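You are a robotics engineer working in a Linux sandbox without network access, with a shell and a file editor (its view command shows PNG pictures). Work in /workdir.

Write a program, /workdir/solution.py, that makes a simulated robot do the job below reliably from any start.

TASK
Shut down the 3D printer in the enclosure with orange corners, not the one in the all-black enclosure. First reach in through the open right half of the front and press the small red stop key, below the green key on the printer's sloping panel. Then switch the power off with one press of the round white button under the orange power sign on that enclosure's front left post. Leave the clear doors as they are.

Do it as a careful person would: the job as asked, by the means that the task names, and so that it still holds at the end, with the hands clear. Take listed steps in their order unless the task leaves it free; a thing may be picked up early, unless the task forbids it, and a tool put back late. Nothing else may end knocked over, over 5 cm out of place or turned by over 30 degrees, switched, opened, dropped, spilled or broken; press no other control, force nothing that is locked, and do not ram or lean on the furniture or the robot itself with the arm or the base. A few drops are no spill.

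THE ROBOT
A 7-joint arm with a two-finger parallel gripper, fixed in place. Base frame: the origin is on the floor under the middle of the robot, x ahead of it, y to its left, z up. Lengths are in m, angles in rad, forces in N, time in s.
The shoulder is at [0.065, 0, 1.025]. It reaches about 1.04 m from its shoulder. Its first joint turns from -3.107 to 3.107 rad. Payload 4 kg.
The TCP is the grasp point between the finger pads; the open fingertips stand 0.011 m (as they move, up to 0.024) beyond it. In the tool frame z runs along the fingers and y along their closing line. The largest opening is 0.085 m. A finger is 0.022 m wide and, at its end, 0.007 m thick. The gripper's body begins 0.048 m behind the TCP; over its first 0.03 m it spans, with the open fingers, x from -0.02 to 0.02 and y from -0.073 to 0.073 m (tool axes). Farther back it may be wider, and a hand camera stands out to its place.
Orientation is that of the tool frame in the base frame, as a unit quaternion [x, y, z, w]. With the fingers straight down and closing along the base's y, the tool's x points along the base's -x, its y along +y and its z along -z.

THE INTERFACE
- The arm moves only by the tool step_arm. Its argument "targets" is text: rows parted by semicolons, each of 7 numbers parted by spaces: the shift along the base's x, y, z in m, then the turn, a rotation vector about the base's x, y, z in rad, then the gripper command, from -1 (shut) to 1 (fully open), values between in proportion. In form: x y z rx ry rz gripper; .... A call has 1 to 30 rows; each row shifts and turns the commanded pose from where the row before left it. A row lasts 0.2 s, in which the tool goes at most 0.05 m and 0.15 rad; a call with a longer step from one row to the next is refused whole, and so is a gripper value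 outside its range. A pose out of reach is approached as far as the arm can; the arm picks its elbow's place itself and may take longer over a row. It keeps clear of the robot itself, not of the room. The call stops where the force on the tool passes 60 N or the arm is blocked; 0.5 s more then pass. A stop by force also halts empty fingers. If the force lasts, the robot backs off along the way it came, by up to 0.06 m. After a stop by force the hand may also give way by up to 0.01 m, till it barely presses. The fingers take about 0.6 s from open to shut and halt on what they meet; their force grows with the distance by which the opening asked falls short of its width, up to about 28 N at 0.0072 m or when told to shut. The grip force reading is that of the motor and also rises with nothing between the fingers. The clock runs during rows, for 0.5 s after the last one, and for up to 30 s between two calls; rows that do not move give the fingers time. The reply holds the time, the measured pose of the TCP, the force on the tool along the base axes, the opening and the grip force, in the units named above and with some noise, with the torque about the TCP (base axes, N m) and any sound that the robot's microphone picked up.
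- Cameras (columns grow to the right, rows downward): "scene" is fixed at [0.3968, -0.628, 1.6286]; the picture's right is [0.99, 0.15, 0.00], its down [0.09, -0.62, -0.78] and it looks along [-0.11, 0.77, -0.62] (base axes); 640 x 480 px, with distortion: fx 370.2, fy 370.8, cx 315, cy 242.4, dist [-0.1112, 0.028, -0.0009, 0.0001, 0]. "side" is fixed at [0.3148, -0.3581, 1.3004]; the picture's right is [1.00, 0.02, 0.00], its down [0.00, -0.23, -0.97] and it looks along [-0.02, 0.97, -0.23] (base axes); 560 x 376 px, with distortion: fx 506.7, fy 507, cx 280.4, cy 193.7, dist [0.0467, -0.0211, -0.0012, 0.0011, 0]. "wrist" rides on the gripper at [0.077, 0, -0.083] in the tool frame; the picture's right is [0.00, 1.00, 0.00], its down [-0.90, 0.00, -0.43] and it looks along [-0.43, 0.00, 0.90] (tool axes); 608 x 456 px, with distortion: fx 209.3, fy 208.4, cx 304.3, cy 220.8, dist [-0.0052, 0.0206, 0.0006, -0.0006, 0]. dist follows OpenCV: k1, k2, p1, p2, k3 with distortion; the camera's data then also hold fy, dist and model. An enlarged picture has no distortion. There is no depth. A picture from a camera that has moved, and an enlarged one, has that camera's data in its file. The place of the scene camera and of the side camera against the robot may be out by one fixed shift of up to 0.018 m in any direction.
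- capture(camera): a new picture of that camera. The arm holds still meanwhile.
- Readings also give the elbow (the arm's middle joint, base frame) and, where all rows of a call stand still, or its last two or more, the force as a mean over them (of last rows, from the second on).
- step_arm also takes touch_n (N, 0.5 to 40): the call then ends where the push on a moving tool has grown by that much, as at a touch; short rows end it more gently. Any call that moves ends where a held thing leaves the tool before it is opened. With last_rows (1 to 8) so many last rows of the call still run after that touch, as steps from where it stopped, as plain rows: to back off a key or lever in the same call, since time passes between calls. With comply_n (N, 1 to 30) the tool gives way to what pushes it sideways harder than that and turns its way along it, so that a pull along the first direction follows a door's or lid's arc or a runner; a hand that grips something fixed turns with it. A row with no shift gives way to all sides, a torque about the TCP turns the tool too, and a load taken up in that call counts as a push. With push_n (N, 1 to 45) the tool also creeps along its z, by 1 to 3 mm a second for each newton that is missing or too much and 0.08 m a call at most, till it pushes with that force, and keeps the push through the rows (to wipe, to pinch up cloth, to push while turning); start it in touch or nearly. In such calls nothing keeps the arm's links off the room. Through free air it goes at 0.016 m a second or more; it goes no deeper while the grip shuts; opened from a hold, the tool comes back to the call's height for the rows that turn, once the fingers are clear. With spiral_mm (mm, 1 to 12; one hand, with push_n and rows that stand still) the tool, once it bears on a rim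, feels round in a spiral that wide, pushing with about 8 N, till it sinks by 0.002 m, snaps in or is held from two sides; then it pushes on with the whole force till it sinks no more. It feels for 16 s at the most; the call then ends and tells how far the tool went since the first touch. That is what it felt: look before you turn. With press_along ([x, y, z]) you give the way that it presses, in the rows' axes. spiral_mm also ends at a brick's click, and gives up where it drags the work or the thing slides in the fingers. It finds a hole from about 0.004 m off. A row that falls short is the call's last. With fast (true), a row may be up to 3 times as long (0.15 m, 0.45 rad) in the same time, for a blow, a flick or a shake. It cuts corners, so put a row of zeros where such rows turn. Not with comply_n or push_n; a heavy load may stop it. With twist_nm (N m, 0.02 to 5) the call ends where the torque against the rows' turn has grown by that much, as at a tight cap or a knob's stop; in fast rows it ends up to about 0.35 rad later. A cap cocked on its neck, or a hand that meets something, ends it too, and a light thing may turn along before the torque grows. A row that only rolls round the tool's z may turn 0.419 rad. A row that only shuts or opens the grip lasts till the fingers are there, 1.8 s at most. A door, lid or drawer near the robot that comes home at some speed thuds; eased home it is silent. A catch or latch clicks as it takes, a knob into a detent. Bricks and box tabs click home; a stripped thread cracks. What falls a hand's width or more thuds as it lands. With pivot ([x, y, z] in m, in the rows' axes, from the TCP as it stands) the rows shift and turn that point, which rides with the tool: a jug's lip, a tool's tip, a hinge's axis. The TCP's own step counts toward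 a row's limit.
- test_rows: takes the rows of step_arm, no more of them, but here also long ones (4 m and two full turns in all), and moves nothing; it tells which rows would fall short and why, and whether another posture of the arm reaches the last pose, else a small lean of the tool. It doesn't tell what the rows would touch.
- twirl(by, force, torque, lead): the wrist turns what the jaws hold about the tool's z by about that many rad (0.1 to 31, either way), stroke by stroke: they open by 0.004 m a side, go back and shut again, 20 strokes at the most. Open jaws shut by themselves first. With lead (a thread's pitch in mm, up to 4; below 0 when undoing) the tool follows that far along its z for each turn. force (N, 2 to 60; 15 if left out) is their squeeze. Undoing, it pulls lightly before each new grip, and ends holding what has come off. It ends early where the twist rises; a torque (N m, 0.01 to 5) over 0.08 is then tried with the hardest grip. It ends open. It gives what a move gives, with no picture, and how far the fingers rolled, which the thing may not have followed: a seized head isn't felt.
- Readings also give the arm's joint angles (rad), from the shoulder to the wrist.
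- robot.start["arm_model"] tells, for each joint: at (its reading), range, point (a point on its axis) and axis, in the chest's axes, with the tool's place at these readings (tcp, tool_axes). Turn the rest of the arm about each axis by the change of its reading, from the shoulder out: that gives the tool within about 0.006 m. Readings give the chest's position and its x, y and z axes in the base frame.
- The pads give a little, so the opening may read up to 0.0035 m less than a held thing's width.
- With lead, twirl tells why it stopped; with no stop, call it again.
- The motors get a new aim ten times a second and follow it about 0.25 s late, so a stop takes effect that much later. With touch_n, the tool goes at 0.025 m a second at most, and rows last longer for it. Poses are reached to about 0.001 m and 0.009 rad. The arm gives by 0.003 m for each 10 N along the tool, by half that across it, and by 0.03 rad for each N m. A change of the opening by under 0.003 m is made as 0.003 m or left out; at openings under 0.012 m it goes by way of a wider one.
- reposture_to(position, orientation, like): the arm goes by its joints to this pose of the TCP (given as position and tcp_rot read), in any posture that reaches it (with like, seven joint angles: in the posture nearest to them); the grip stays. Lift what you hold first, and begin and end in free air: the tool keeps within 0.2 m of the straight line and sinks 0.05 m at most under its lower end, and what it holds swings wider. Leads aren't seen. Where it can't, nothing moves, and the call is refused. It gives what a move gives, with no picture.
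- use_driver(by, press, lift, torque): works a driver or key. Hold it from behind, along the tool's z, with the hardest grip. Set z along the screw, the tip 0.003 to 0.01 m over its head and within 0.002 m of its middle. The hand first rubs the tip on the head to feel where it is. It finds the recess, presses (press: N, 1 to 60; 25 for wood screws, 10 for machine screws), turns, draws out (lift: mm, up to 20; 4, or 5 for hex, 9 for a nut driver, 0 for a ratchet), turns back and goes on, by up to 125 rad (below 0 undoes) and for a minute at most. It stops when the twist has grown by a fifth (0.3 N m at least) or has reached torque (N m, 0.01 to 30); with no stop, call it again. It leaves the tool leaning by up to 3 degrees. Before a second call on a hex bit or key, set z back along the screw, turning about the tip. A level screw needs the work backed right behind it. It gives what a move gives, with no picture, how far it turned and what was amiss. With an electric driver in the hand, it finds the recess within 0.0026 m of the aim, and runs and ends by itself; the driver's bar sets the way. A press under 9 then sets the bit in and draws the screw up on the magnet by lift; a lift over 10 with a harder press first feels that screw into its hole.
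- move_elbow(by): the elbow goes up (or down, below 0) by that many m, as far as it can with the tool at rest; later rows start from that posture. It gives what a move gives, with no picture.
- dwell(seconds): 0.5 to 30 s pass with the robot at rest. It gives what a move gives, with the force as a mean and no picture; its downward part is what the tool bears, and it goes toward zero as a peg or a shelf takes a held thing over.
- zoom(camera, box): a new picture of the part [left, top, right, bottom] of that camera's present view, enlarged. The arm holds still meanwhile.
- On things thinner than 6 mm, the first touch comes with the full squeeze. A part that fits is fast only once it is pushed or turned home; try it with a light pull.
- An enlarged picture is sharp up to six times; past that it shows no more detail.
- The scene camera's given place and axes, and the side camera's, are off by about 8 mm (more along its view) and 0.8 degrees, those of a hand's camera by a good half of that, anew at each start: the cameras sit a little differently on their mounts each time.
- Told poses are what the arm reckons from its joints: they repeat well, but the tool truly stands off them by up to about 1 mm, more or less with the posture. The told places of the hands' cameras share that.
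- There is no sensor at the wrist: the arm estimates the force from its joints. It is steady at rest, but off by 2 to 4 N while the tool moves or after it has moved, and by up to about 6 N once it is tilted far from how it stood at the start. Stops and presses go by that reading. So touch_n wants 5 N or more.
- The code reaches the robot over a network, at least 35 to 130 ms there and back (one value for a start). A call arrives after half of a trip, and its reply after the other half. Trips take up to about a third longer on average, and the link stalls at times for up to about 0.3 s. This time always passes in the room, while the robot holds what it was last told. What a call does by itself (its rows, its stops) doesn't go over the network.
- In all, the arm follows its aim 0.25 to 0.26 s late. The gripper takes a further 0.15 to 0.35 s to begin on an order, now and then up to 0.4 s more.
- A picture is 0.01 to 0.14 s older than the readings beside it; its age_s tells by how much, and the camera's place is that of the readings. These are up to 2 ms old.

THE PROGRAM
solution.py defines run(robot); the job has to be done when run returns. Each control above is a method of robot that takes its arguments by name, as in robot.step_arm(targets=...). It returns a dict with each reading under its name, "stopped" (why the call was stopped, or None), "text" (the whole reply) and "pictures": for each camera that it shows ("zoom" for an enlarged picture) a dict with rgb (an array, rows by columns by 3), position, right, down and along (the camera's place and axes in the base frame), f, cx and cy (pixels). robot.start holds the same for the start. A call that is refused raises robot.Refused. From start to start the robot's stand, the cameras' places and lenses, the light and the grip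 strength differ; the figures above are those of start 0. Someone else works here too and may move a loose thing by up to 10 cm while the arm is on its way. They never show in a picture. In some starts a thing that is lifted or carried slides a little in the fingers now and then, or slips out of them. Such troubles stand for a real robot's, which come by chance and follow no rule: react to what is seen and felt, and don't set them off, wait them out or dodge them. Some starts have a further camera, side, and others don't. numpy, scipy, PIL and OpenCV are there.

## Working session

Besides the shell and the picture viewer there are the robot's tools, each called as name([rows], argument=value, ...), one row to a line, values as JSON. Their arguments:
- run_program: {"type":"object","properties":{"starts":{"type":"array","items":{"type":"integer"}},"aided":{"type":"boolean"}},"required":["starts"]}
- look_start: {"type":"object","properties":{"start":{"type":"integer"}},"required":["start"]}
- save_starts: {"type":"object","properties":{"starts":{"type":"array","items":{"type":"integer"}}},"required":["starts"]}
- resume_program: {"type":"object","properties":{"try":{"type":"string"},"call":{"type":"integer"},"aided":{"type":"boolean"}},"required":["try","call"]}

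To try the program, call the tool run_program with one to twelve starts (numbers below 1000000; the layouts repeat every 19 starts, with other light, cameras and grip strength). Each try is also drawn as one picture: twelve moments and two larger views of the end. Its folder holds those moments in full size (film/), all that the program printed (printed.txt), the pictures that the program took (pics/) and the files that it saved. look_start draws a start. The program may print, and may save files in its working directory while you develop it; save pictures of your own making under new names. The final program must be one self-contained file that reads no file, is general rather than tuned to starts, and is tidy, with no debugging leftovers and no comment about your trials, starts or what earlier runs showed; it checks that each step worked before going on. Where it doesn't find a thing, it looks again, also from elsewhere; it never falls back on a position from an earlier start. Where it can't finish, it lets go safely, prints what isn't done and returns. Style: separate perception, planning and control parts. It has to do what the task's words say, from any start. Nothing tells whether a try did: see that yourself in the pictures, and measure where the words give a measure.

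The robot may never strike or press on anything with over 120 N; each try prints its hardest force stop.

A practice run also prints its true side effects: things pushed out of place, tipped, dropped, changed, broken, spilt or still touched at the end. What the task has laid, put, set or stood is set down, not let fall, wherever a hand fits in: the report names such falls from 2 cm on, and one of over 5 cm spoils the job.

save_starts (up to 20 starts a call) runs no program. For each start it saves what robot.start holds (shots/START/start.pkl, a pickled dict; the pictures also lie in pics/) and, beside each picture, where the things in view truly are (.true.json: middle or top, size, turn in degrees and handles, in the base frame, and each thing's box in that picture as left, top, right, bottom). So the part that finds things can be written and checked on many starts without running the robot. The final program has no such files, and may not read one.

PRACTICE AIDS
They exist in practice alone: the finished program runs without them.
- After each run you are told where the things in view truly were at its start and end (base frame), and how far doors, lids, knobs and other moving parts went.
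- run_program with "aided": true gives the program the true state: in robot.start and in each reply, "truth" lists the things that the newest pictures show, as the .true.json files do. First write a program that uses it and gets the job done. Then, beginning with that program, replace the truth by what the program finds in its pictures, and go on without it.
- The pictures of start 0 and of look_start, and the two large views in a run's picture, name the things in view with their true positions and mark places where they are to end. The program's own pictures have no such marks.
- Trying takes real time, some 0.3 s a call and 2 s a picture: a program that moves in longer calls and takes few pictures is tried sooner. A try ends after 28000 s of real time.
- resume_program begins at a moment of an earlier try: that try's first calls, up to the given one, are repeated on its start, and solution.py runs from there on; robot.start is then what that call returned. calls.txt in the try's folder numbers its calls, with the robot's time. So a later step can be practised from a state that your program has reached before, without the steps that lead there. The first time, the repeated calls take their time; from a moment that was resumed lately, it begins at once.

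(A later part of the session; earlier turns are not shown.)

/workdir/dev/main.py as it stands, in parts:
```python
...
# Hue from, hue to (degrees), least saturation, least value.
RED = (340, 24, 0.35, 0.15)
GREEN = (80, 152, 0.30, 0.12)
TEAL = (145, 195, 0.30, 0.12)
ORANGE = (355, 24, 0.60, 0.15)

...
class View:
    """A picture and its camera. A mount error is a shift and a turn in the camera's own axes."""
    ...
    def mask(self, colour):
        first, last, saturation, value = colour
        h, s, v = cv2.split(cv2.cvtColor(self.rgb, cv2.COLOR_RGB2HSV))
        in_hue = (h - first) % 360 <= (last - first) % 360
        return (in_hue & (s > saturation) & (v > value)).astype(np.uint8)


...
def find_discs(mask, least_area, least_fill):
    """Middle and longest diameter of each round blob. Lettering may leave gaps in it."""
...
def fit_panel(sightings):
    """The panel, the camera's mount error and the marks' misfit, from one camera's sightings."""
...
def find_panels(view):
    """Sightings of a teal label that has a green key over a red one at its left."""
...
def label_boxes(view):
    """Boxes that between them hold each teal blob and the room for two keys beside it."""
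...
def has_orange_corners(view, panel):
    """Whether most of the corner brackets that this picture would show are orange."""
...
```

```bash
cd /workdir && sed -n 322,345p dev/main.py && python3 - <<'E'
import re
s=open('dev/main.py').read()
s=s.replace("RED = (340, 24, 0.35, 0.15)","RED = (335, 32, 0.25, 0.15)")
s=s.replace("GREEN = (80, 152, 0.30, 0.12)","GREEN = (90, 162, 0.25, 0.12)")
s=s.replace("TEAL = (145, 195, 0.30, 0.12)","TEAL = (155, 200, 0.35, 0.12)")
s=s.replace("ORANGE = (355, 24, 0.60, 0.15)","ORANGE = (0, 30, 0.55, 0.15)")
open('dev/main.py','w').write(s)
E
time OMP_NUM_THREADS=1 python3 dev/perturb.py; python3 dev/stats.py | tail -5
```

```text
    points = panel.on_slope(np.stack([x, y, np.full_like(x, PANEL_MARKS[-1, 2])], axis=-1))
    patch = sighting.view.sample(sighting.view.rgb.mean(axis=2), points)
    strokes = cv2.morphologyEx(patch, cv2.MORPH_TOPHAT, np.ones((13, 13), np.uint8))
    return float(np.mean(strokes > 0.18))


# ------------------------------------------------------------------------------------------------
# Planning
# ------------------------------------------------------------------------------------------------

Pose = namedtuple("Pose", "position rotation")
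CAMERA_LEFT, CAMERA_OVER, CAMERA_RIGHT = -np.pi / 2, 0.0, np.pi / 2
DOWN = np.pi / 2
VIEW_GAP = 0.17                   # between the fingertips and the stop key, for a look at the panel
PRESS_GAP = 0.012                 # a press begins this far before the control
SEARCH_RADIUS = 0.38              # the hand stays this near to the robot while it searches

# Postures of the arm. The first joint counts from the hand's bearing; None leaves a joint free.
UPRIGHT = (0.0, 0.0, 0.0, None, 0.0, None, None)          # far from the joints' ends
ELBOW_RIGHT = (-0.8, 0.5, -1.2, None, 1.5, 1.0, -0.3)     # away from the robot's own mast


def hand(yaw, dip, roll):
    """Fingers toward that yaw, dipping below the level, with the camera rolled from the top."""
26 runs
none       <5: 0 <4: 0 keyshift 0.0 misfit 0.43 | nobutton  0 shift 0.0 | lit>0.19 dark<0.000 unseen 0
dark.6     <5: 0 <4: 0 keyshift 0.1 misfit 0.43 | nobutton  0 shift 1.1 | lit>0.13 dark<0.000 unseen 0
dark.45    <5: 0 <4: 0 keyshift 0.3 misfit 0.43 | nobutton  0 shift 2.3 | lit>0.06 dark<0.000 unseen 0
bright1.4  <5: 1 <4: 1 keyshift 0.1 misfit 0.44 | nobutton  0 shift 1.6 | lit>0.20 dark<0.000 unseen 0
warm       <5: 0 <4: 0 keyshift 0.1 misfit 0.44 | nobutton  0 shift 0.3 | lit>0.19 dark<0.000 unseen 0
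cool       <5: 0 <4: 0 keyshift 0.1 misfit 0.43 | nobutton  0 shift 0.1 | lit>0.19 dark<0.000 unseen 0
green      <5: 0 <4: 0 keyshift 0.0 misfit 0.43 | nobutton  0 shift 0.4 | lit>0.19 dark<0.000 unseen 0
magenta    <5: 0 <4: 0 keyshift 0.0 misfit 0.43 | nobutton  0 shift 0.4 | lit>0.19 dark<0.000 unseen 0
blur       <5: 0 <4: 0 keyshift 0.2 misfit 0.42 | nobutton  0 shift 1.0 | lit>0.13 dark<0.000 unseen 0
noise      <5: 0 <4: 0 keyshift 0.1 misfit 0.43 | nobutton  0 shift 0.3 | lit>0.19 dark<0.000 unseen 0
haze       <5: 0 <4: 0 keyshift 0.2 misfit 0.46 | nobutton  1 shift 0.6 | lit>0.17 dark<0.000 unseen 0
layouts [[0.5, 0.38], [0.54, 0.34], [0.57, 0.3], [0.57, 0.38]]
scene no corners [209.]
side no corners [  3. 201. 204. 236. 238. 247. 260. 264. 287.]
black has corners []
cam dist 0.11209219419745518 0.11385591772059976
real	0m53.439s
user	1m40.731s
sys	0m2.044s
```

```bash
cd /workdir && ls runs | tail -50 | tr '\n' ' '; ls runs/022_*/pics | head -30; cat > dev/regress.py <<'E'
import json, glob, sys, numpy as np, cv2
sys.path.insert(0,'/workdir/dev')
import main, main_v2
from multiprocessing import Pool
def load(f,p=None):
    d=json.load(open(f[:-4]+'.json')); a=cv2.imread(f)[:,:,::-1].copy()
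    if p: a=np.clip(p(a.astype(np.float32)),0,255).astype(np.uint8)
    d['rgb']=a; return d
PERT={'none':None,'dark.6':lambda a:a*.6,'bright1.3':lambda a:a*1.3,'warm':lambda a:a*[1.12,1,.85],'cool':lambda a:a*[.88,1,1.15],'green':lambda a:a*[.92,1.08,.92],'magenta':lambda a:a*[1.08,.92,1.08]}
def one(d):
    fs=sorted(glob.glob(d+'/pics/*.png'))
    fs=[f for f in fs if '/000_' not in f]
    w=[i for i,f in enumerate(fs) if 'wrist' in f]
    fs=fs[:w[0]] if w else fs
    out={}
    for n,p in PERT.items():
        r=[]
        for M in (main_v2,main):
            ok=0; bad=0; nb=0
            for f in fs:
                if 'zoom' not in f:
                    view=M.View(load(f,p)); nb+=len(M.label_boxes(view)); continue
                for s in M.find_panels(M.View(load(f,p))):
                    P=M.fit_panel([s])[0]
                    if M.has_orange_corners(view,P): ok+=1
                    else: bad+=1
            r+= [ok>0,bad,nb]
        out[n]=r
    return out
if __name__=='__main__':
    ds=sorted(glob.glob('runs/011_*')+glob.glob('runs/016_*')+glob.glob('runs/022_*'))
    R=Pool(4).map(one,ds)
    for n in PERT:
        a=np.array([r[n] for r in R],float); print(n,len(a),a.sum(0),[ds[i] for i in np.where(a[:,3]==0)[0]][:5])
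E
OMP_NUM_THREADS=1 python3 dev/regress.py
```

```text
007_start5 008_start10 008_start5 009_start10 009_start18 009_start5 010_start0 011_start19 011_start20 011_start21 011_start22 011_start23 011_start27 011_start30 011_start33 012_start0 012_start11 012_start14 012_start18 012_start4 012_start5 013_start5 014_start0 014_start14 014_start18 014_start5 015_start0 015_start11 015_start14 015_start5 016_start24 016_start25 016_start26 016_start38 016_start39 016_start47 016_start51 016_start55 022_start209 022_start220 022_start221 022_start233 022_start246 022_start247 022_start252 022_start269 022_start277 022_start293 023_start24 023_start25 runs/022_start209/pics:
000_scene.json
000_scene.png
000_side.json
000_side.png
000_wrist.json
000_wrist.png
001_scene.json
001_scene.png
002_zoom.json
002_zoom.png
003_zoom.json
003_zoom.png
011_wrist.json
011_wrist.png
012_zoom.json
012_zoom.png
015_wrist.json
015_wrist.png
016_zoom.json
016_zoom.png
020_wrist.json
020_wrist.png
021_zoom.json
021_zoom.png
024_wrist.json
024_wrist.png
025_zoom.json
025_zoom.png
029_wrist.json
none 26 [ 26.   4. 169.  26.   4. 171.] []
dark.6 26 [ 26.   4. 165.  26.   4. 166.] []
bright1.3 26 [ 26.   4. 173.  26.   4. 176.] []
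warm 26 [ 26.   4. 136.  26.   4. 168.] []
cool 26 [ 25.   4. 190.  26.   4. 171.] []
green 26 [ 26.   4. 161.  26.   4. 171.] []
magenta 26 [ 22.   4. 157.  26.   4. 172.] []
```

```bash
cd /workdir && cat dev/main.py dev/dbg.py > solution.py && python3 -c "import ast;ast.parse(open('solution.py').read())" && awk 'length>100{print FILENAME": "FNR": "length}' dev/main.py
```

```text
dev/main.py: 236: 101
```

run_program(starts=[201,204,236,238,260,287])

```text
start 201: the program ran to its end; ended at 67 s after 66 calls; force stops 0; side effects: none; picture: runs/024_start201/film.png
truly, at the start (base frame, m): orange enclosure printer stop key middle [0.537, 0.342, 0.958], slid to -0.0 (shut 0.0, open 0.002); orange enclosure power button middle [0.292, 0.542, 0.979], slid to -0.0 (shut 0.0, open 0.003); orange enclosure left door middle [0.392, 0.448, 1.146], turned to 0.0 degrees (shut 0.0, open 130.0); orange enclosure right door middle [0.604, 0.107, 1.146], turned to 121.0 degrees (shut 0.0, open 130.0); orange enclosure printer start key middle [0.547, 0.352, 0.974], slid to -0.0 (shut 0.0, open 0.002); orange enclosure printer dial middle [0.454, 0.432, 0.969], turned to -50.0 degrees (shut -50.0, open 50.0); orange tool drawer middle [0.606, 0.361, 0.84], slid to 0.0 (shut 0.0, open 0.16); orange nozzle drawer middle [0.479, 0.487, 0.84], slid to 0.0 (shut 0.0, open 0.16); blue cable clamp middle [0.651, 0.534, 1.005], turned -37.0 degrees; unfinished blue print middle [0.72, 0.461, 0.998], turned -40.0 degrees
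truly, at the end (base frame, m): orange enclosure printer stop key middle [0.537, 0.342, 0.958], slid to -0.0 (shut 0.0, open 0.002); orange enclosure power button middle [0.292, 0.542, 0.979], slid to -0.0 (shut 0.0, open 0.003); orange enclosure left door middle [0.392, 0.448, 1.146], turned to 0.0 degrees (shut 0.0, open 130.0); orange enclosure right door middle [0.604, 0.107, 1.146], turned to 121.0 degrees (shut 0.0, open 130.0); orange enclosure printer dial middle [0.454, 0.432, 0.969], turned to -50.0 degrees (shut -50.0, open 50.0); orange enclosure printer start key middle [0.547, 0.352, 0.974], slid to -0.0 (shut 0.0, open 0.002)
truly, parts that move: orange enclosure printer stop key slides from 0 (shut) to 2 (open) mm: -0 at the start, -0 to 2 on the way, -0 at the end; orange enclosure power button slides from 0 (shut) to 3 (open) mm: -0 at the start, -0 to 3 on the way, -0 at the end; orange enclosure left door turns from 0 (shut) to 130 (open) degrees: 0 at the start, 0 to 0 on the way, 0 at the end; orange enclosure right door turns from 0 (shut) to 130 (open) degrees: 121 at the start, 121 to 121 on the way, 121 at the end; orange enclosure printer start key slides from 0 (shut) to 2 (open) mm: -0 at the start, -0 to -0 on the way, -0 at the end; orange enclosure printer dial turns from -50 (shut) to 50 (open) degrees: -50 at the start, -50 to -50 on the way, -50 at the end; orange tool drawer slides from 0 (shut) to 160 (open) mm: 0 at the start, 0 to 0 on the way, 0 at the end; orange nozzle drawer slides from 0 (shut) to 160 (open) mm: 0 at the start, 0 to 0 on the way, 0 at the end
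The stop key was pressed and the power is off.
scene,side cand[0.546, 0.334, 0.981] y44 True key[0.5375, 0.3421, 0.9577] y44.7 d42.9 True <click 23N> txt0.21 but[0.2909, 0.5437, 0.9799] <click 15N> txt0.00 elbow v<-0.37 door>0.40 z>1.39 J [1.2, 0.6, 1.0, 2.4, 2.0, 1.7, 2.4]

start 204: the program ran to its end; ended at 69 s after 67 calls; force stops 0; side effects: none; picture: runs/024_start204/film.png
truly, at the start (base frame, m): orange enclosure printer stop key middle [0.572, 0.306, 0.958], slid to -0.0 (shut 0.0, open 0.002); orange enclosure power button middle [0.327, 0.507, 0.979], slid to -0.0 (shut 0.0, open 0.003); orange enclosure left door middle [0.428, 0.412, 1.146], turned to 0.0 degrees (shut 0.0, open 130.0)
truly, at the end (base frame, m): orange enclosure printer stop key middle [0.572, 0.306, 0.958], slid to -0.0 (shut 0.0, open 0.002); orange enclosure power button middle [0.327, 0.507, 0.979], slid to -0.0 (shut 0.0, open 0.003); orange enclosure left door middle [0.428, 0.412, 1.146], turned to 0.0 degrees (shut 0.0, open 130.0); orange enclosure right door middle [0.639, 0.072, 1.146], turned to 121.0 degrees (shut 0.0, open 130.0); orange enclosure printer dial middle [0.49, 0.396, 0.969], turned to -50.0 degrees (shut -50.0, open 50.0); orange enclosure printer start key middle [0.583, 0.317, 0.974], slid to -0.0 (shut 0.0, open 0.002); hex key middle [0.61, 0.296, 0.833], turned -41.0 degrees
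truly, parts that move: orange enclosure printer stop key slides from 0 (shut) to 2 (open) mm: -0 at the start, -0 to 2 on the way, -0 at the end; orange enclosure power button slides from 0 (shut) to 3 (open) mm: -0 at the start, -0 to 3 on the way, -0 at the end; orange enclosure left door turns from 0 (shut) to 130 (open) degrees: 0 at the start, 0 to 0 on the way, 0 at the end; orange enclosure right door turns from 0 (shut) to 130 (open) degrees: 121 at the start, 121 to 121 on the way, 121 at the end; orange enclosure printer dial turns from -50 (shut) to 50 (open) degrees: -50 at the start, -50 to -50 on the way, -50 at the end; orange enclosure printer start key slides from 0 (shut) to 2 (open) mm: -0 at the start, -0 to -0 on the way, -0 at the end; orange tool drawer slides from 0 (shut) to 160 (open) mm: 0 at the start, 0 to 0 on the way, 0 at the end; orange nozzle drawer slides from 0 (shut) to 160 (open) mm: 0 at the start, 0 to 0 on the way, 0 at the end
The stop key was pressed and the power is off.
scene,side cand[0.564, 0.296, 0.981] y45 True key[0.5719, 0.3061, 0.9578] y44.9 d43.4 True <click 17N> txt0.21 but[0.3254, 0.5077, 0.9801] <click 14N> txt0.00 elbow v<-0.31 door>0.35 z>1.27 J [1.3, 0.9, 2.4, 2.5, 2.1, 1.7, 2.4]

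start 236: the program ran to its end; ended at 68 s after 66 calls; force stops 0; side effects: none; picture: runs/024_start236/film.png
truly, at the start (base frame, m): orange enclosure printer stop key middle [0.572, 0.377, 0.958], slid to -0.0 (shut 0.0, open 0.002); orange enclosure power button middle [0.327, 0.578, 0.979], slid to -0.0 (shut 0.0, open 0.003); orange enclosure right door middle [0.639, 0.143, 1.146], turned to 121.0 degrees (shut 0.0, open 130.0)
truly, at the end (base frame, m): orange enclosure printer stop key middle [0.572, 0.377, 0.958], slid to -0.0 (shut 0.0, open 0.002); orange enclosure power button middle [0.327, 0.578, 0.979], slid to -0.0 (shut 0.0, open 0.003); orange enclosure left door middle [0.427, 0.483, 1.146], turned to 0.0 degrees (shut 0.0, open 130.0); orange enclosure right door middle [0.639, 0.143, 1.146], turned to 121.0 degrees (shut 0.0, open 130.0); orange enclosure printer dial middle [0.49, 0.467, 0.969], turned to -50.0 degrees (shut -50.0, open 50.0); orange enclosure printer start key middle [0.583, 0.388, 0.974], slid to -0.0 (shut 0.0, open 0.002)
truly, parts that move: orange enclosure printer stop key slides from 0 (shut) to 2 (open) mm: -0 at the start, -0 to 2 on the way, -0 at the end; orange enclosure power button slides from 0 (shut) to 3 (open) mm: -0 at the start, -0 to 3 on the way, -0 at the end; orange enclosure right door turns from 0 (shut) to 130 (open) degrees: 121 at the start, 121 to 121 on the way, 121 at the end; orange enclosure left door turns from 0 (shut) to 130 (open) degrees: 0 at the start, 0 to 0 on the way, 0 at the end; orange enclosure printer start key slides from 0 (shut) to 2 (open) mm: -0 at the start, -0 to -0 on the way, -0 at the end; orange enclosure printer dial turns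 from -50 (shut) to 50 (open) degrees: -50 at the start, -50 to -50 on the way, -50 at the end; orange tool drawer slides from 0 (shut) to 160 (open) mm: 0 at the start, 0 to 0 on the way, 0 at the end; orange nozzle drawer slides from 0 (shut) to 160 (open) mm: 0 at the start, 0 to 0 on the way, 0 at the end
The stop key was pressed and the power is off.
scene,side cand[0.57, 0.35, 0.969] y45 True key[0.5728, 0.3778, 0.9578] y45.0 d43.3 True <click 19N> txt0.23 but[0.3251, 0.5776, 0.9811] <click 12N> txt0.00 elbow v<-0.36 door>0.35 z>1.34 J [2.7, 0.7, 2.2, 2.3, 2.1, 1.8, 2.4]

start 238: the program ran to its end; ended at 67 s after 67 calls; force stops 0; side effects: none; picture: runs/024_start238/film.png
truly, at the start (base frame, m): orange enclosure printer stop key middle [0.572, 0.306, 0.958], slid to -0.0 (shut 0.0, open 0.002); orange enclosure power button middle [0.327, 0.507, 0.979], slid to -0.0 (shut 0.0, open 0.003); orange enclosure left door middle [0.427, 0.412, 1.146], turned to 0.0 degrees (shut 0.0, open 130.0); orange enclosure printer dial middle [0.49, 0.397, 0.969], turned to -50.0 degrees (shut -50.0, open 50.0); orange enclosure printer start key middle [0.583, 0.317, 0.974], slid to -0.0 (shut 0.0, open 0.002); orange enclosure right door middle [0.639, 0.072, 1.146], turned to 121.0 degrees (shut 0.0, open 130.0); orange nozzle drawer middle [0.515, 0.451, 0.84], slid to 0.0 (shut 0.0, open 0.16); blue cable clamp middle [0.686, 0.499, 1.005], turned -37.0 degrees; orange tool drawer middle [0.641, 0.325, 0.84], slid to 0.0 (shut 0.0, open 0.16); unfinished blue print middle [0.755, 0.426, 0.998], turned -40.0 degrees; orange enclosure print head middle [0.767, 0.446, 1.062], slid to 0.078 (shut -0.11, open 0.11); orange enclosure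 printer gantry middle [0.669, 0.593, 1.04], slid to -0.0 (shut -0.006, open 0.19)
truly, at the end (base frame, m): orange enclosure printer stop key middle [0.572, 0.306, 0.958], slid to -0.0 (shut 0.0, open 0.002); orange enclosure power button middle [0.327, 0.507, 0.979], slid to -0.0 (shut 0.0, open 0.003); orange enclosure left door middle [0.427, 0.412, 1.146], turned to 0.0 degrees (shut 0.0, open 130.0); orange enclosure right door middle [0.639, 0.072, 1.146], turned to 121.0 degrees (shut 0.0, open 130.0); orange enclosure printer dial middle [0.49, 0.397, 0.969], turned to -50.0 degrees (shut -50.0, open 50.0); orange enclosure printer start key middle [0.583, 0.317, 0.974], slid to -0.0 (shut 0.0, open 0.002)
truly, parts that move: orange enclosure printer stop key slides from 0 (shut) to 2 (open) mm: -0 at the start, -0 to 2 on the way, -0 at the end; orange enclosure power button slides from 0 (shut) to 3 (open) mm: -0 at the start, -0 to 3 on the way, -0 at the end; orange enclosure left door turns from 0 (shut) to 130 (open) degrees: 0 at the start, 0 to 0 on the way, 0 at the end; orange enclosure printer dial turns from -50 (shut) to 50 (open) degrees: -50 at the start, -50 to -50 on the way, -50 at the end; orange enclosure printer start key slides from 0 (shut) to 2 (open) mm: -0 at the start, -0 to -0 on the way, -0 at the end; orange enclosure right door turns from 0 (shut) to 130 (open) degrees: 121 at the start, 121 to 121 on the way, 121 at the end; orange nozzle drawer slides from 0 (shut) to 160 (open) mm: 0 at the start, 0 to 0 on the way, 0 at the end; orange tool drawer slides from 0 (shut) to 160 (open) mm: 0 at the start, 0 to 0 on the way, 0 at the end
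The stop key was pressed and the power is off.
scene,side cand[0.575, 0.279, 0.971] y45 True key[0.5736, 0.3063, 0.9583] y45.0 d43.2 True <click 21N> txt0.23 but[0.3266, 0.5072, 0.9804] <click 15N> txt0.00 elbow v<-0.31 door>0.34 z>1.26 J [0.8, 1.0, 2.4, 2.4, 2.1, 1.8, 2.7]

start 260: the program ran to its end; ended at 66 s after 66 calls; force stops 0; side effects: none; picture: runs/024_start260/film.png
truly, at the start (base frame, m): orange enclosure printer stop key middle [0.501, 0.377, 0.958], slid to -0.0 (shut 0.0, open 0.002); orange enclosure power button middle [0.256, 0.578, 0.979], slid to -0.0 (shut 0.0, open 0.003); orange enclosure right door middle [0.568, 0.142, 1.146], turned to 121.0 degrees (shut 0.0, open 130.0); orange enclosure light key middle [0.612, 0.327, 1.347], slid to -0.0 (shut 0.0, open 0.002); orange enclosure left door middle [0.357, 0.483, 1.146], turned to 0.0 degrees (shut 0.0, open 130.0); orange enclosure printer start key middle [0.512, 0.388, 0.974], slid to -0.0 (shut 0.0, open 0.002); orange enclosure printer dial middle [0.419, 0.467, 0.969], turned to -50.0 degrees (shut -50.0, open 50.0)
truly, at the end (base frame, m): orange enclosure printer stop key middle [0.501, 0.377, 0.958], slid to -0.0 (shut 0.0, open 0.002); orange enclosure power button middle [0.256, 0.578, 0.979], slid to -0.0 (shut 0.0, open 0.003); orange enclosure left door middle [0.357, 0.483, 1.146], turned to 0.0 degrees (shut 0.0, open 130.0); orange enclosure right door middle [0.568, 0.142, 1.146], turned to 121.0 degrees (shut 0.0, open 130.0); orange enclosure printer dial middle [0.419, 0.467, 0.969], turned to -50.0 degrees (shut -50.0, open 50.0); orange enclosure printer start key middle [0.512, 0.388, 0.974], slid to -0.0 (shut 0.0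, open 0.002); orange enclosure light key middle [0.612, 0.327, 1.347], slid to -0.0 (shut 0.0, open 0.002)
truly, parts that move: orange enclosure printer stop key slides from 0 (shut) to 2 (open) mm: -0 at the start, -0 to 2 on the way, -0 at the end; orange enclosure power button slides from 0 (shut) to 3 (open) mm: -0 at the start, -0 to 3 on the way, -0 at the end; orange enclosure right door turns from 0 (shut) to 130 (open) degrees: 121 at the start, 121 to 121 on the way, 121 at the end; orange enclosure light key slides from 0 (shut) to 2 (open) mm: -0 at the start, -0 to -0 on the way, -0 at the end; orange enclosure left door turns from 0 (shut) to 130 (open) degrees: 0 at the start, 0 to 0 on the way, 0 at the end; orange enclosure printer start key slides from 0 (shut) to 2 (open) mm: -0 at the start, -0 to -0 on the way, -0 at the end; orange enclosure printer dial turns from -50 (shut) to 50 (open) degrees: -50 at the start, -50 to -50 on the way, -50 at the end; orange tool drawer slides from 0 (shut) to 160 (open) mm: 0 at the start, 0 to 0 on the way, 0 at the end
The stop key was pressed and the power is off.
scene,side cand[0.475, 0.364, 0.98] y45 True key[0.5015, 0.3772, 0.9587] y44.4 d42.8 True <click 20N> txt0.22 but[0.2551, 0.5777, 0.9803] <click 12N> txt0.00 elbow v<-0.32 door>0.34 z>1.35 J [1.1, 0.7, 1.6, 2.3, 2.0, 1.8, 2.0]

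start 287: the program ran to its end; ended at 70 s after 69 calls; force stops 0; side effects: none; picture: runs/024_start287/film.png
truly, at the start (base frame, m): orange enclosure printer stop key middle [0.572, 0.306, 0.958], slid to -0.0 (shut 0.0, open 0.002); orange enclosure power button middle [0.327, 0.507, 0.979], slid to -0.0 (shut 0.0, open 0.003); orange enclosure left door middle [0.428, 0.412, 1.146], turned to 0.0 degrees (shut 0.0, open 130.0); orange enclosure printer dial middle [0.49, 0.396, 0.969], turned to -50.0 degrees (shut -50.0, open 50.0); orange enclosure printer start key middle [0.583, 0.317, 0.974], slid to -0.0 (shut 0.0, open 0.002)
truly, at the end (base frame, m): orange enclosure printer stop key middle [0.572, 0.306, 0.958], slid to -0.0 (shut 0.0, open 0.002); orange enclosure power button middle [0.327, 0.507, 0.979], slid to -0.0 (shut 0.0, open 0.003); orange enclosure left door middle [0.428, 0.412, 1.146], turned to 0.0 degrees (shut 0.0, open 130.0); orange enclosure right door middle [0.639, 0.072, 1.146], turned to 121.0 degrees (shut 0.0, open 130.0); orange enclosure printer dial middle [0.49, 0.396, 0.969], turned to -50.0 degrees (shut -50.0, open 50.0); orange enclosure printer start key middle [0.583, 0.317, 0.974], slid to -0.0 (shut 0.0, open 0.002)
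truly, parts that move: orange enclosure printer stop key slides from 0 (shut) to 2 (open) mm: -0 at the start, -0 to 2 on the way, -0 at the end; orange enclosure power button slides from 0 (shut) to 3 (open) mm: -0 at the start, -0 to 3 on the way, -0 at the end; orange enclosure left door turns from 0 (shut) to 130 (open) degrees: 0 at the start, 0 to 0 on the way, 0 at the end; orange enclosure printer dial turns from -50 (shut) to 50 (open) degrees: -50 at the start, -50 to -50 on the way, -50 at the end; orange enclosure printer start key slides from 0 (shut) to 2 (open) mm: -0 at the start, -0 to -0 on the way, -0 at the end; 0.25 mm nozzle case lid turns from 0 (shut) to 150 (open) degrees: -0 at the start, -0 to -0 on the way, -0 at the end; orange enclosure right door turns from 0 (shut) to 130 (open) degrees: 121 at the start, 121 to 121 on the way, 121 at the end; 0.4 mm nozzle case lid turns from 0 (shut) to 150 (open) degrees: -0 at the start, -0 to -0 on the way, -0 at the end
The stop key was pressed and the power is off.
scene,side cand[0.588, 0.297, 0.96] y45 True key[0.5732, 0.3062, 0.9571] y44.5 d43.4 True <click 20N> txt0.23 but[0.326, 0.5072, 0.9794] <click 16N> txt0.00 elbow v<-0.30 door>0.33 z>1.26 J [0.8, 1.0, 2.4, 2.4, 2.1, 1.8, 2.7]
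```

```bash
cd /workdir && cat dev/main.py dev/dbg.py > solution.py && echo "CAMS = []" >> solution.py
```

```text
(no output)
```

run_program(starts=[233,277,5])

```text
start 233: the program ran to its end; ended at 81 s after 86 calls; force stops 0; side effects: none; picture: runs/025_start233/film.png
truly, at the start (base frame, m): orange enclosure printer stop key middle [0.501, 0.377, 0.958], slid to -0.0 (shut 0.0, open 0.002); orange enclosure power button middle [0.256, 0.578, 0.979], slid to -0.0 (shut 0.0, open 0.003); orange enclosure left door middle [0.357, 0.483, 1.146], turned to 0.0 degrees (shut 0.0, open 130.0); orange enclosure printer dial middle [0.419, 0.467, 0.969], turned to -50.0 degrees (shut -50.0, open 50.0); orange enclosure printer start key middle [0.512, 0.388, 0.974], slid to -0.0 (shut 0.0, open 0.002)
truly, at the end (base frame, m): orange enclosure printer stop key middle [0.501, 0.377, 0.958], slid to -0.0 (shut 0.0, open 0.002); orange enclosure power button middle [0.256, 0.578, 0.979], slid to -0.0 (shut 0.0, open 0.003); orange enclosure left door middle [0.357, 0.483, 1.146], turned to 0.0 degrees (shut 0.0, open 130.0); orange enclosure right door middle [0.568, 0.143, 1.146], turned to 121.0 degrees (shut 0.0, open 130.0); orange enclosure printer dial middle [0.419, 0.467, 0.969], turned to -50.0 degrees (shut -50.0, open 50.0); orange enclosure printer start key middle [0.512, 0.388, 0.974], slid to -0.0 (shut 0.0, open 0.002)
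truly, parts that move: orange enclosure printer stop key slides from 0 (shut) to 2 (open) mm: -0 at the start, -0 to 2 on the way, -0 at the end; orange enclosure power button slides from 0 (shut) to 3 (open) mm: -0 at the start, -0 to 3 on the way, -0 at the end; orange enclosure left door turns from 0 (shut) to 130 (open) degrees: 0 at the start, 0 to 0 on the way, 0 at the end; orange enclosure printer dial turns from -50 (shut) to 50 (open) degrees: -50 at the start, -50 to -50 on the way, -50 at the end; orange enclosure printer start key slides from 0 (shut) to 2 (open) mm: -0 at the start, -0 to -0 on the way, -0 at the end; orange enclosure right door turns from 0 (shut) to 130 (open) degrees: 121 at the start, 121 to 121 on the way, 121 at the end; orange nozzle drawer slides from 0 (shut) to 160 (open) mm: 0 at the start, 0 to 0 on the way, 0 at the end; orange tool drawer slides from 0 (shut) to 160 (open) mm: 0 at the start, 0 to 0 on the way, 0 at the end
The stop key was pressed and the power is off.
scene,side cand[0.498, 0.383, 0.963] y45 True NOSIGHT key[0.4994, 0.3778, 0.9596] y44.8 d42.7 True <click 12N> txt0.21 but[0.2546, 0.5791, 0.9805] <click 14N> txt0.00 elbow v<-0.32 door>0.27 z>1.34 J [1.3, 0.7, 2.4, 2.3, 2.0, 1.8, 1.7]

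start 277: the program ran to its end; ended at 79 s after 81 calls; force stops 0; side effects: none; picture: runs/025_start277/film.png
truly, at the start (base frame, m): orange enclosure printer stop key middle [0.537, 0.342, 0.958], slid to -0.0 (shut 0.0, open 0.002); orange enclosure power button middle [0.292, 0.542, 0.979], slid to -0.0 (shut 0.0, open 0.003); orange enclosure left door middle [0.392, 0.448, 1.146], turned to 0.0 degrees (shut 0.0, open 130.0); orange enclosure printer dial middle [0.454, 0.432, 0.969], turned to -50.0 degrees (shut -50.0, open 50.0)
truly, at the end (base frame, m): orange enclosure printer stop key middle [0.537, 0.342, 0.958], slid to -0.0 (shut 0.0, open 0.002); orange enclosure power button middle [0.292, 0.542, 0.979], slid to -0.0 (shut 0.0, open 0.003); orange enclosure left door middle [0.392, 0.448, 1.146], turned to 0.0 degrees (shut 0.0, open 130.0); orange enclosure right door middle [0.604, 0.107, 1.146], turned to 121.0 degrees (shut 0.0, open 130.0); orange enclosure printer dial middle [0.454, 0.432, 0.969], turned to -50.0 degrees (shut -50.0, open 50.0); orange enclosure printer start key middle [0.547, 0.352, 0.974], slid to -0.0 (shut 0.0, open 0.002)
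truly, parts that move: orange enclosure printer stop key slides from 0 (shut) to 2 (open) mm: -0 at the start, -0 to 2 on the way, -0 at the end; orange enclosure power button slides from 0 (shut) to 3 (open) mm: -0 at the start, -0 to 3 on the way, -0 at the end; orange enclosure left door turns from 0 (shut) to 130 (open) degrees: 0 at the start, 0 to 0 on the way, 0 at the end; orange enclosure printer dial turns from -50 (shut) to 50 (open) degrees: -50 at the start, -50 to -50 on the way, -50 at the end; orange enclosure printer start key slides from 0 (shut) to 2 (open) mm: -0 at the start, -0 to -0 on the way, -0 at the end; orange enclosure right door turns from 0 (shut) to 130 (open) degrees: 121 at the start, 121 to 121 on the way, 121 at the end; orange nozzle drawer slides from 0 (shut) to 160 (open) mm: 0 at the start, 0 to 0 on the way, 0 at the end; orange tool drawer slides from 0 (shut) to 160 (open) mm: 0 at the start, 0 to 0 on the way, 0 at the end
The stop key was pressed and the power is off.
scene,side cand[0.536, 0.347, 0.96] y45 True key[0.5344, 0.3418, 0.9599] y45.4 d43.3 True <click 15N> txt0.20 but[0.2874, 0.5415, 0.983] <click 7N> txt0.00 elbow v<-0.37 door>0.40 z>1.39 J [1.3, 0.5, 0.7, 2.4, 2.0, 1.6, 2.1]

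start 5: the program ran to its end; ended at 76 s after 71 calls; force stops 0; side effects: none; picture: runs/025_start5/film.png
truly, at the start (base frame, m): orange enclosure printer stop key middle [0.501, 0.377, 0.958], slid to -0.0 (shut 0.0, open 0.002); orange enclosure power button middle [0.256, 0.578, 0.979], slid to -0.0 (shut 0.0, open 0.003); orange enclosure left door middle [0.357, 0.483, 1.146], turned to 0.0 degrees (shut 0.0, open 130.0); orange enclosure right door middle [0.568, 0.143, 1.146], turned to 121.0 degrees (shut 0.0, open 130.0); orange enclosure printer dial middle [0.419, 0.467, 0.969], turned to -50.0 degrees (shut -50.0, open 50.0); orange enclosure printer start key middle [0.512, 0.388, 0.974], slid to -0.0 (shut 0.0, open 0.002); orange enclosure light key middle [0.612, 0.327, 1.347], slid to -0.0 (shut 0.0, open 0.002); orange nozzle drawer middle [0.444, 0.522, 0.84], slid to 0.0 (shut 0.0, open 0.16); orange tool drawer middle [0.57, 0.396, 0.84], slid to 0.0 (shut 0.0, open 0.16); blue cable clamp middle [0.616, 0.569, 1.005], turned -37.0 degrees; orange enclosure print head middle [0.697, 0.516, 1.062], slid to 0.078 (shut -0.11, open 0.11); unfinished blue print middle [0.684, 0.497, 0.998], turned -40.0 degrees; filament feed tube middle [0.738, 0.471, 1.242]
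truly, at the end (base frame, m): orange enclosure printer stop key middle [0.501, 0.377, 0.958], slid to -0.0 (shut 0.0, open 0.002); orange enclosure power button middle [0.256, 0.578, 0.979], slid to -0.0 (shut 0.0, open 0.003); orange enclosure left door middle [0.357, 0.483, 1.146], turned to 0.0 degrees (shut 0.0, open 130.0); orange enclosure right door middle [0.568, 0.143, 1.146], turned to 121.0 degrees (shut 0.0, open 130.0); orange enclosure printer dial middle [0.419, 0.467, 0.969], turned to -50.0 degrees (shut -50.0, open 50.0); orange enclosure printer start key middle [0.512, 0.388, 0.974], slid to -0.0 (shut 0.0, open 0.002); orange enclosure light key middle [0.612, 0.327, 1.347], slid to -0.0 (shut 0.0, open 0.002)
truly, parts that move: orange enclosure printer stop key slides from 0 (shut) to 2 (open) mm: -0 at the start, -0 to 2 on the way, -0 at the end; orange enclosure power button slides from 0 (shut) to 3 (open) mm: -0 at the start, -0 to 3 on the way, -0 at the end; orange enclosure left door turns from 0 (shut) to 130 (open) degrees: 0 at the start, 0 to 0 on the way, 0 at the end; orange enclosure right door turns from 0 (shut) to 130 (open) degrees: 121 at the start, 121 to 121 on the way, 121 at the end; orange enclosure printer dial turns from -50 (shut) to 50 (open) degrees: -50 at the start, -50 to -50 on the way, -50 at the end; orange enclosure printer start key slides from 0 (shut) to 2 (open) mm: -0 at the start, -0 to -0 on the way, -0 at the end; orange enclosure light key slides from 0 (shut) to 2 (open) mm: -0 at the start, -0 to -0 on the way, -0 at the end; orange nozzle drawer slides from 0 (shut) to 160 (open) mm: 0 at the start, 0 to 0 on the way, 0 at the end
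The stop key was pressed and the power is off.
scene,side cand[0.498, 0.374, 0.962] y44 True key[0.5007, 0.3768, 0.9588] y44.9 d43.2 True <click 16N> txt0.21 but[0.2546, 0.577, 0.9811] <click 10N> txt0.00 elbow v<-0.32 door>0.27 z>1.34 J [1.1, 0.7, 2.4, 2.3, 2.0, 1.8, 1.8]
```

```bash
cd /workdir && cat runs/022_start277/printed.txt runs/022_start233/printed.txt; ls runs/025_start233/pics/*.png | xargs -n1 basename | tr '\n' ' '; cat mont.py dev/mont.py 2>/dev/null
```

```text
The stop key was pressed and the power is off.
scene,side cand[0.51, 0.343, 0.964] y45 True key[0.5345, 0.3419, 0.9597] y45.1 d43.2 True <click 16N> txt0.19 but[0.2886, 0.542, 0.9825] <click 10N> txt0.00 elbow v<-0.37 door>0.41 z>1.39 J [1.3, 0.5, 0.7, 2.4, 2.0, 1.7, 2.1]
The stop key was pressed and the power is off.
scene,side cand[0.518, 0.369, 0.986] y45 True key[0.5005, 0.3788, 0.9581] y44.8 d43.2 True <click 19N> txt0.20 but[0.2543, 0.5797, 0.9803] <click 15N> txt0.00 elbow v<-0.32 door>0.32 z>1.35 J [1.1, 0.7, 1.4, 2.3, 2.0, 1.7, 1.7]
000_scene.png 000_side.png 000_wrist.png 006_wrist.png 007_zoom.png 008_zoom.png 016_wrist.png 017_zoom.png 027_wrist.png 028_zoom.png 032_wrist.png 033_zoom.png 036_wrist.png 037_zoom.png 041_wrist.png 042_zoom.png 043_zoom.png 044_zoom.png 045_zoom.png 046_zoom.png 049_wrist.png 050_zoom.png 051_zoom.png 052_zoom.png 063_wrist.png 064_zoom.png 071_wrist.png 074_wrist.png 092_wrist.png 093_zoom.png import cv2,numpy as np,sys,os
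def mont(files,out,cols=3,size=(608,456)):
    ims=[]
    for f in files:
        im=cv2.imread(f); im=cv2.resize(im,size,interpolation=cv2.INTER_AREA)
        cv2.putText(im,'/'.join(f.split('/')[-3::2]),(5,20),0,.6,(0,255,255),2); ims.append(im)
    while len(ims)%cols: ims.append(np.zeros_like(ims[0]))
    cv2.imwrite(out,np.vstack([np.hstack(ims[i:i+cols]) for i in range(0,len(ims),cols)]))
if __name__=='__main__': mont(sys.argv[2:],sys.argv[1])
```

```bash
cd /workdir && M=$(ls mont.py dev/mont.py 2>/dev/null | head -1); P=runs/025_start233/pics; python3 $M /tmp/m.png $P/037_zoom.png $P/041_wrist.png $P/042_zoom.png $P/043_zoom.png $P/049_wrist.png $P/050_zoom.png
```

```text
(no output)
```

View /tmp/m.png

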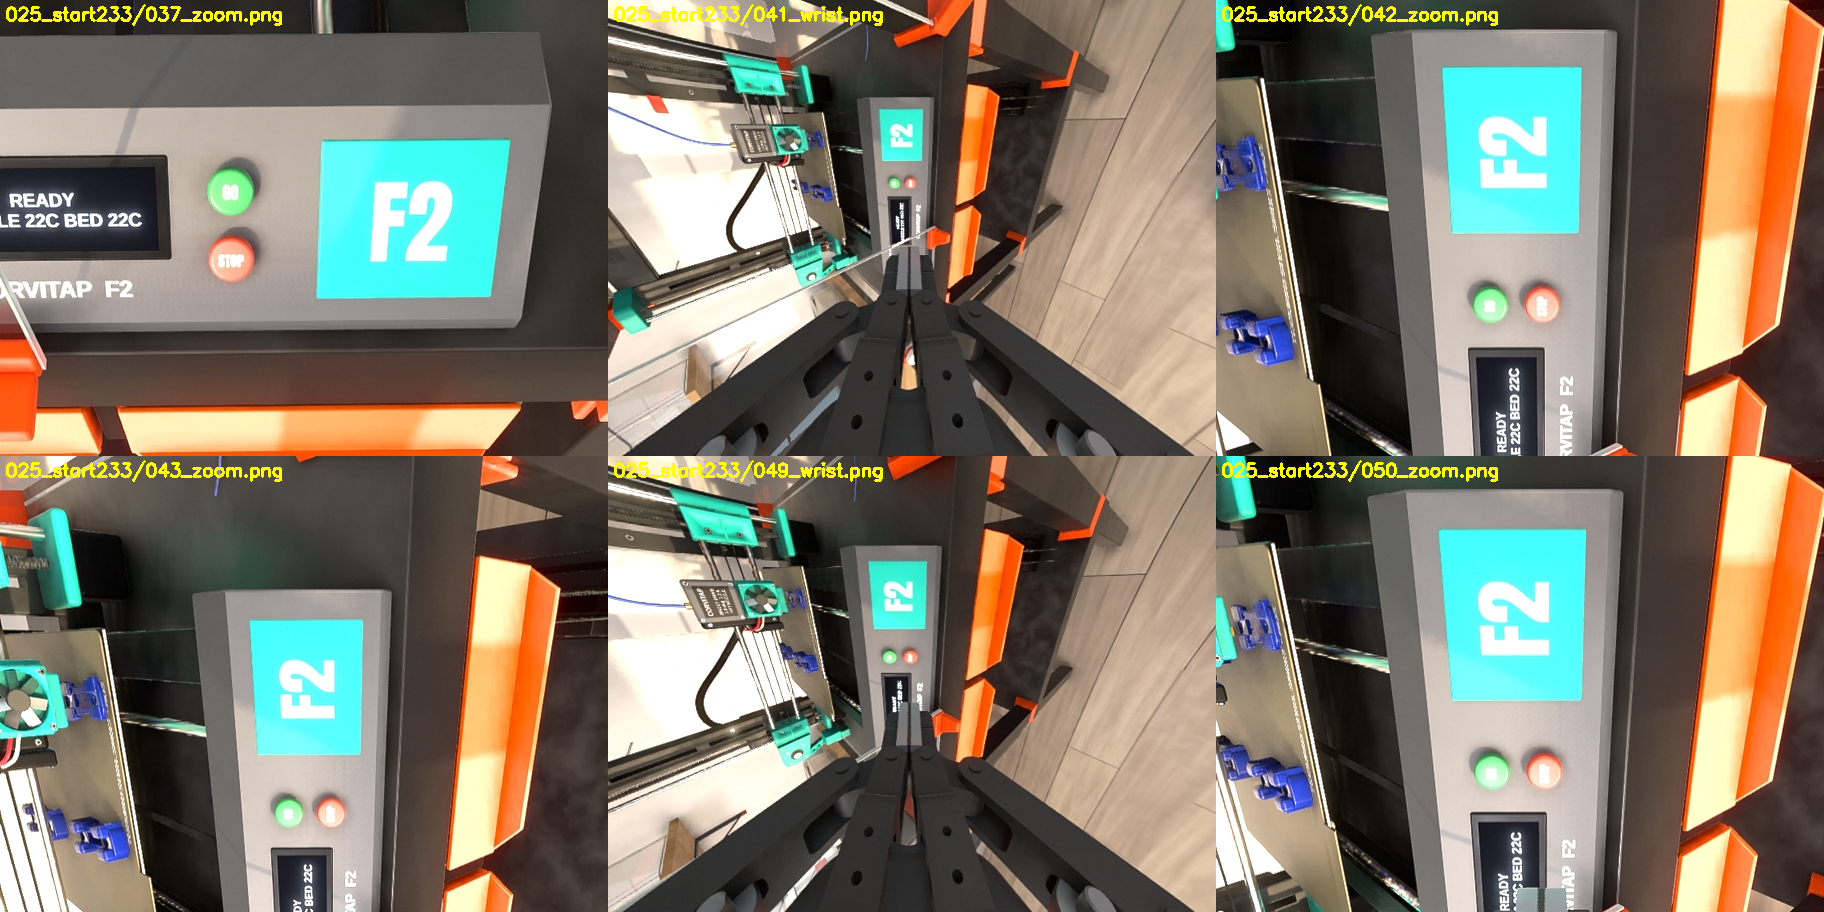

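```bash
cd /workdir && cat > /tmp/mk.py <<'E'
import sys,json,cv2,numpy as np
sys.path.insert(0,'/workdir/dev')
import main, main_v2
def load(f):
    d=json.load(open(f[:-4]+'.json')); d['rgb']=cv2.imread(f)[:,:,::-1].copy(); return d
ims=[]
for n in ('042','043','050','051','052'):
    f=f'runs/025_start233/pics/{n}_zoom.png'
    for M in (main_v2,main):
        v=M.View(load(f))
        print(n,M.__name__,len(M.find_panels(v)),[[(np.round(a).tolist(),round(b)) for a,b in M.find_discs(v.mask(c),100,.3)][:4] for c in (M.RED,M.GREEN)])
    if n in('042','043','050'): ims.append(np.dstack([v.mask(M.TEAL),v.mask(M.GREEN),v.mask(M.RED)])*255)
cv2.imwrite('/tmp/m.png',np.hstack(ims))
E
python3 /tmp/mk.py
```

```text
042 main_v2 0 [[], [([273.0, 300.0], 36)]]
042 main 0 [[], [([274.0, 302.0], 36)]]
043 main_v2 0 [[], []]
043 main 0 [[], [([288.0, 354.0], 29)]]
050 main_v2 0 [[], []]
050 main 0 [[], [([275.0, 313.0], 36)]]
051 main_v2 0 [[([49.0, 95.0], 22)], []]
051 main 0 [[([48.0, 95.0], 23)], [([289.0, 351.0], 28)]]
052 main_v2 1 [[([486.0, 328.0], 25), ([249.0, 113.0], 19)], [([451.0, 328.0], 23)]]
052 main 1 [[([486.0, 328.0], 24), ([249.0, 113.0], 19)], [([451.0, 328.0], 24)]]
```

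View /tmp/m.png

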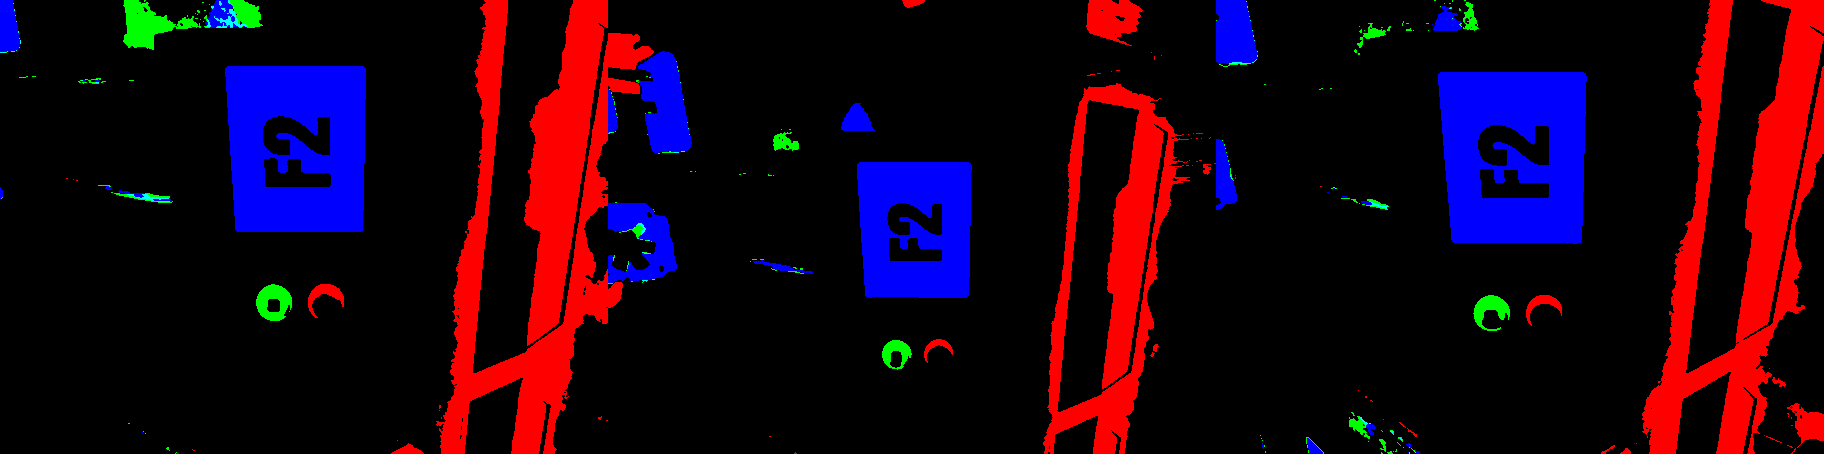

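```bash
cd /workdir && cat > /tmp/mk2.py <<'E'
import sys,json,cv2,numpy as np
sys.path.insert(0,'/workdir/dev')
import main, main_v2
def load(f):
    d=json.load(open(f[:-4]+'.json')); d['rgb']=cv2.imread(f)[:,:,::-1].copy(); return d
p=load('runs/025_start233/pics/042_zoom.png'); v=main.View(p)
hsv=cv2.cvtColor(v.rgb,cv2.COLOR_RGB2HSV)
for y in range(280,330,3): print(y,p['rgb'][y,326],hsv[y,326].round(2),'|',p['rgb'][y,314],hsv[y,314].round(2),'|',p['rgb'][y,262],hsv[y,262].round(2))
cv2.imwrite('/tmp/m.png',cv2.resize(p['rgb'][260:340,240:360,::-1],None,fx=8,fy=8,interpolation=cv2.INTER_NEAREST))
E
python3 /tmp/mk2.py
```

```text
280 [124 112 109] [3.1264e+02 3.0000e-02 4.6000e-01] | [150 140 138] [2.3975e+02 4.0000e-02 5.8000e-01] | [149 142 139] [2.1736e+02 5.0000e-02 5.9000e-01]
283 [103  77  73] [3.5958e+02 2.3000e-01 4.1000e-01] | [126 117 117] [2.4765e+02 6.0000e-02 4.9000e-01] | [123 119 119] [2.1773e+02 8.0000e-02 5.0000e-01]
286 [186  68  53] [6.   0.61 0.72] | [117 103 103] [3.2784e+02 9.0000e-02 4.4000e-01] | [106 105 105] [2.0162e+02 1.1000e-01 4.4000e-01]
289 [253 145 115] [11.44  0.47  0.94] | [172  91  81] [4.3  0.47 0.63] | [ 84 120  88] [142.36   0.35   0.49]
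292 [255 186 155] [17.86  0.31  0.94] | [239  93  67] [8.94 0.67 0.85] | [ 72 171  89] [136.33   0.58   0.7 ]
295 [253 215 195] [20.93  0.1   0.93] | [255 145 112] [12.87  0.49  0.93] | [128 253 150] [137.65   0.52   0.97]
298 [255 255 251] [2.0475e+02 1.0000e-01 1.0400e+00] | [255 196 167] [17.6   0.28  0.94] | [146 255 166] [139.73   0.47   1.01]
301 [254 255 254] [2.0732e+02 1.2000e-01 1.0600e+00] | [255 201 175] [18.31  0.23  0.94] | [154 255 174] [141.68   0.44   1.01]
304 [254 254 253] [2.0612e+02 1.1000e-01 1.0500e+00] | [255 207 183] [18.25  0.19  0.94] | [161 255 180] [143.14   0.41   1.01]
307 [255 255 249] [1.9864e+02 9.0000e-02 1.0300e+00] | [255 211 187] [19.05  0.17  0.94] | [170 255 189] [145.03   0.38   1.01]
310 [255 255 249] [2.013e+02 8.000e-02 1.000e+00] | [255 213 189] [19.23  0.17  0.94] | [175 255 194] [145.96   0.37   1.01]
313 [255 255 253] [2.0578e+02 9.0000e-02 1.0300e+00] | [255 194 167] [16.42  0.26  0.93] | [151 251 169] [141.16   0.41   0.98]
316 [255 221 200] [22.    0.1   0.93] | [230 162 142] [11.33  0.28  0.84] | [174 221 165] [133.58   0.27   0.85]
319 [255 213 188] [19.54  0.17  0.93] | [195 172 163] [1.45 0.07 0.73] | [192 182 169] [1.1787e+02 3.0000e-02 7.3000e-01]
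322 [194 163 154] [3.26 0.11 0.75] | [198 181 172] [3.4529e+02 2.0000e-02 7.3000e-01] | [200 189 178] [1.6316e+02 1.0000e-02 7.4000e-01]
325 [195 178 171] [3.2576e+02 3.0000e-02 7.2000e-01] | [200 185 176] [3.1986e+02 1.0000e-02 7.4000e-01] | [203 191 181] [1.8603e+02 1.0000e-02 7.6000e-01]
328 [197 182 174] [2.8827e+02 1.0000e-02 7.3000e-01] | [203 188 180] [2.8174e+02 1.0000e-02 7.5000e-01] | [206 195 185] [1.9775e+02 1.0000e-02 7.7000e-01]
```

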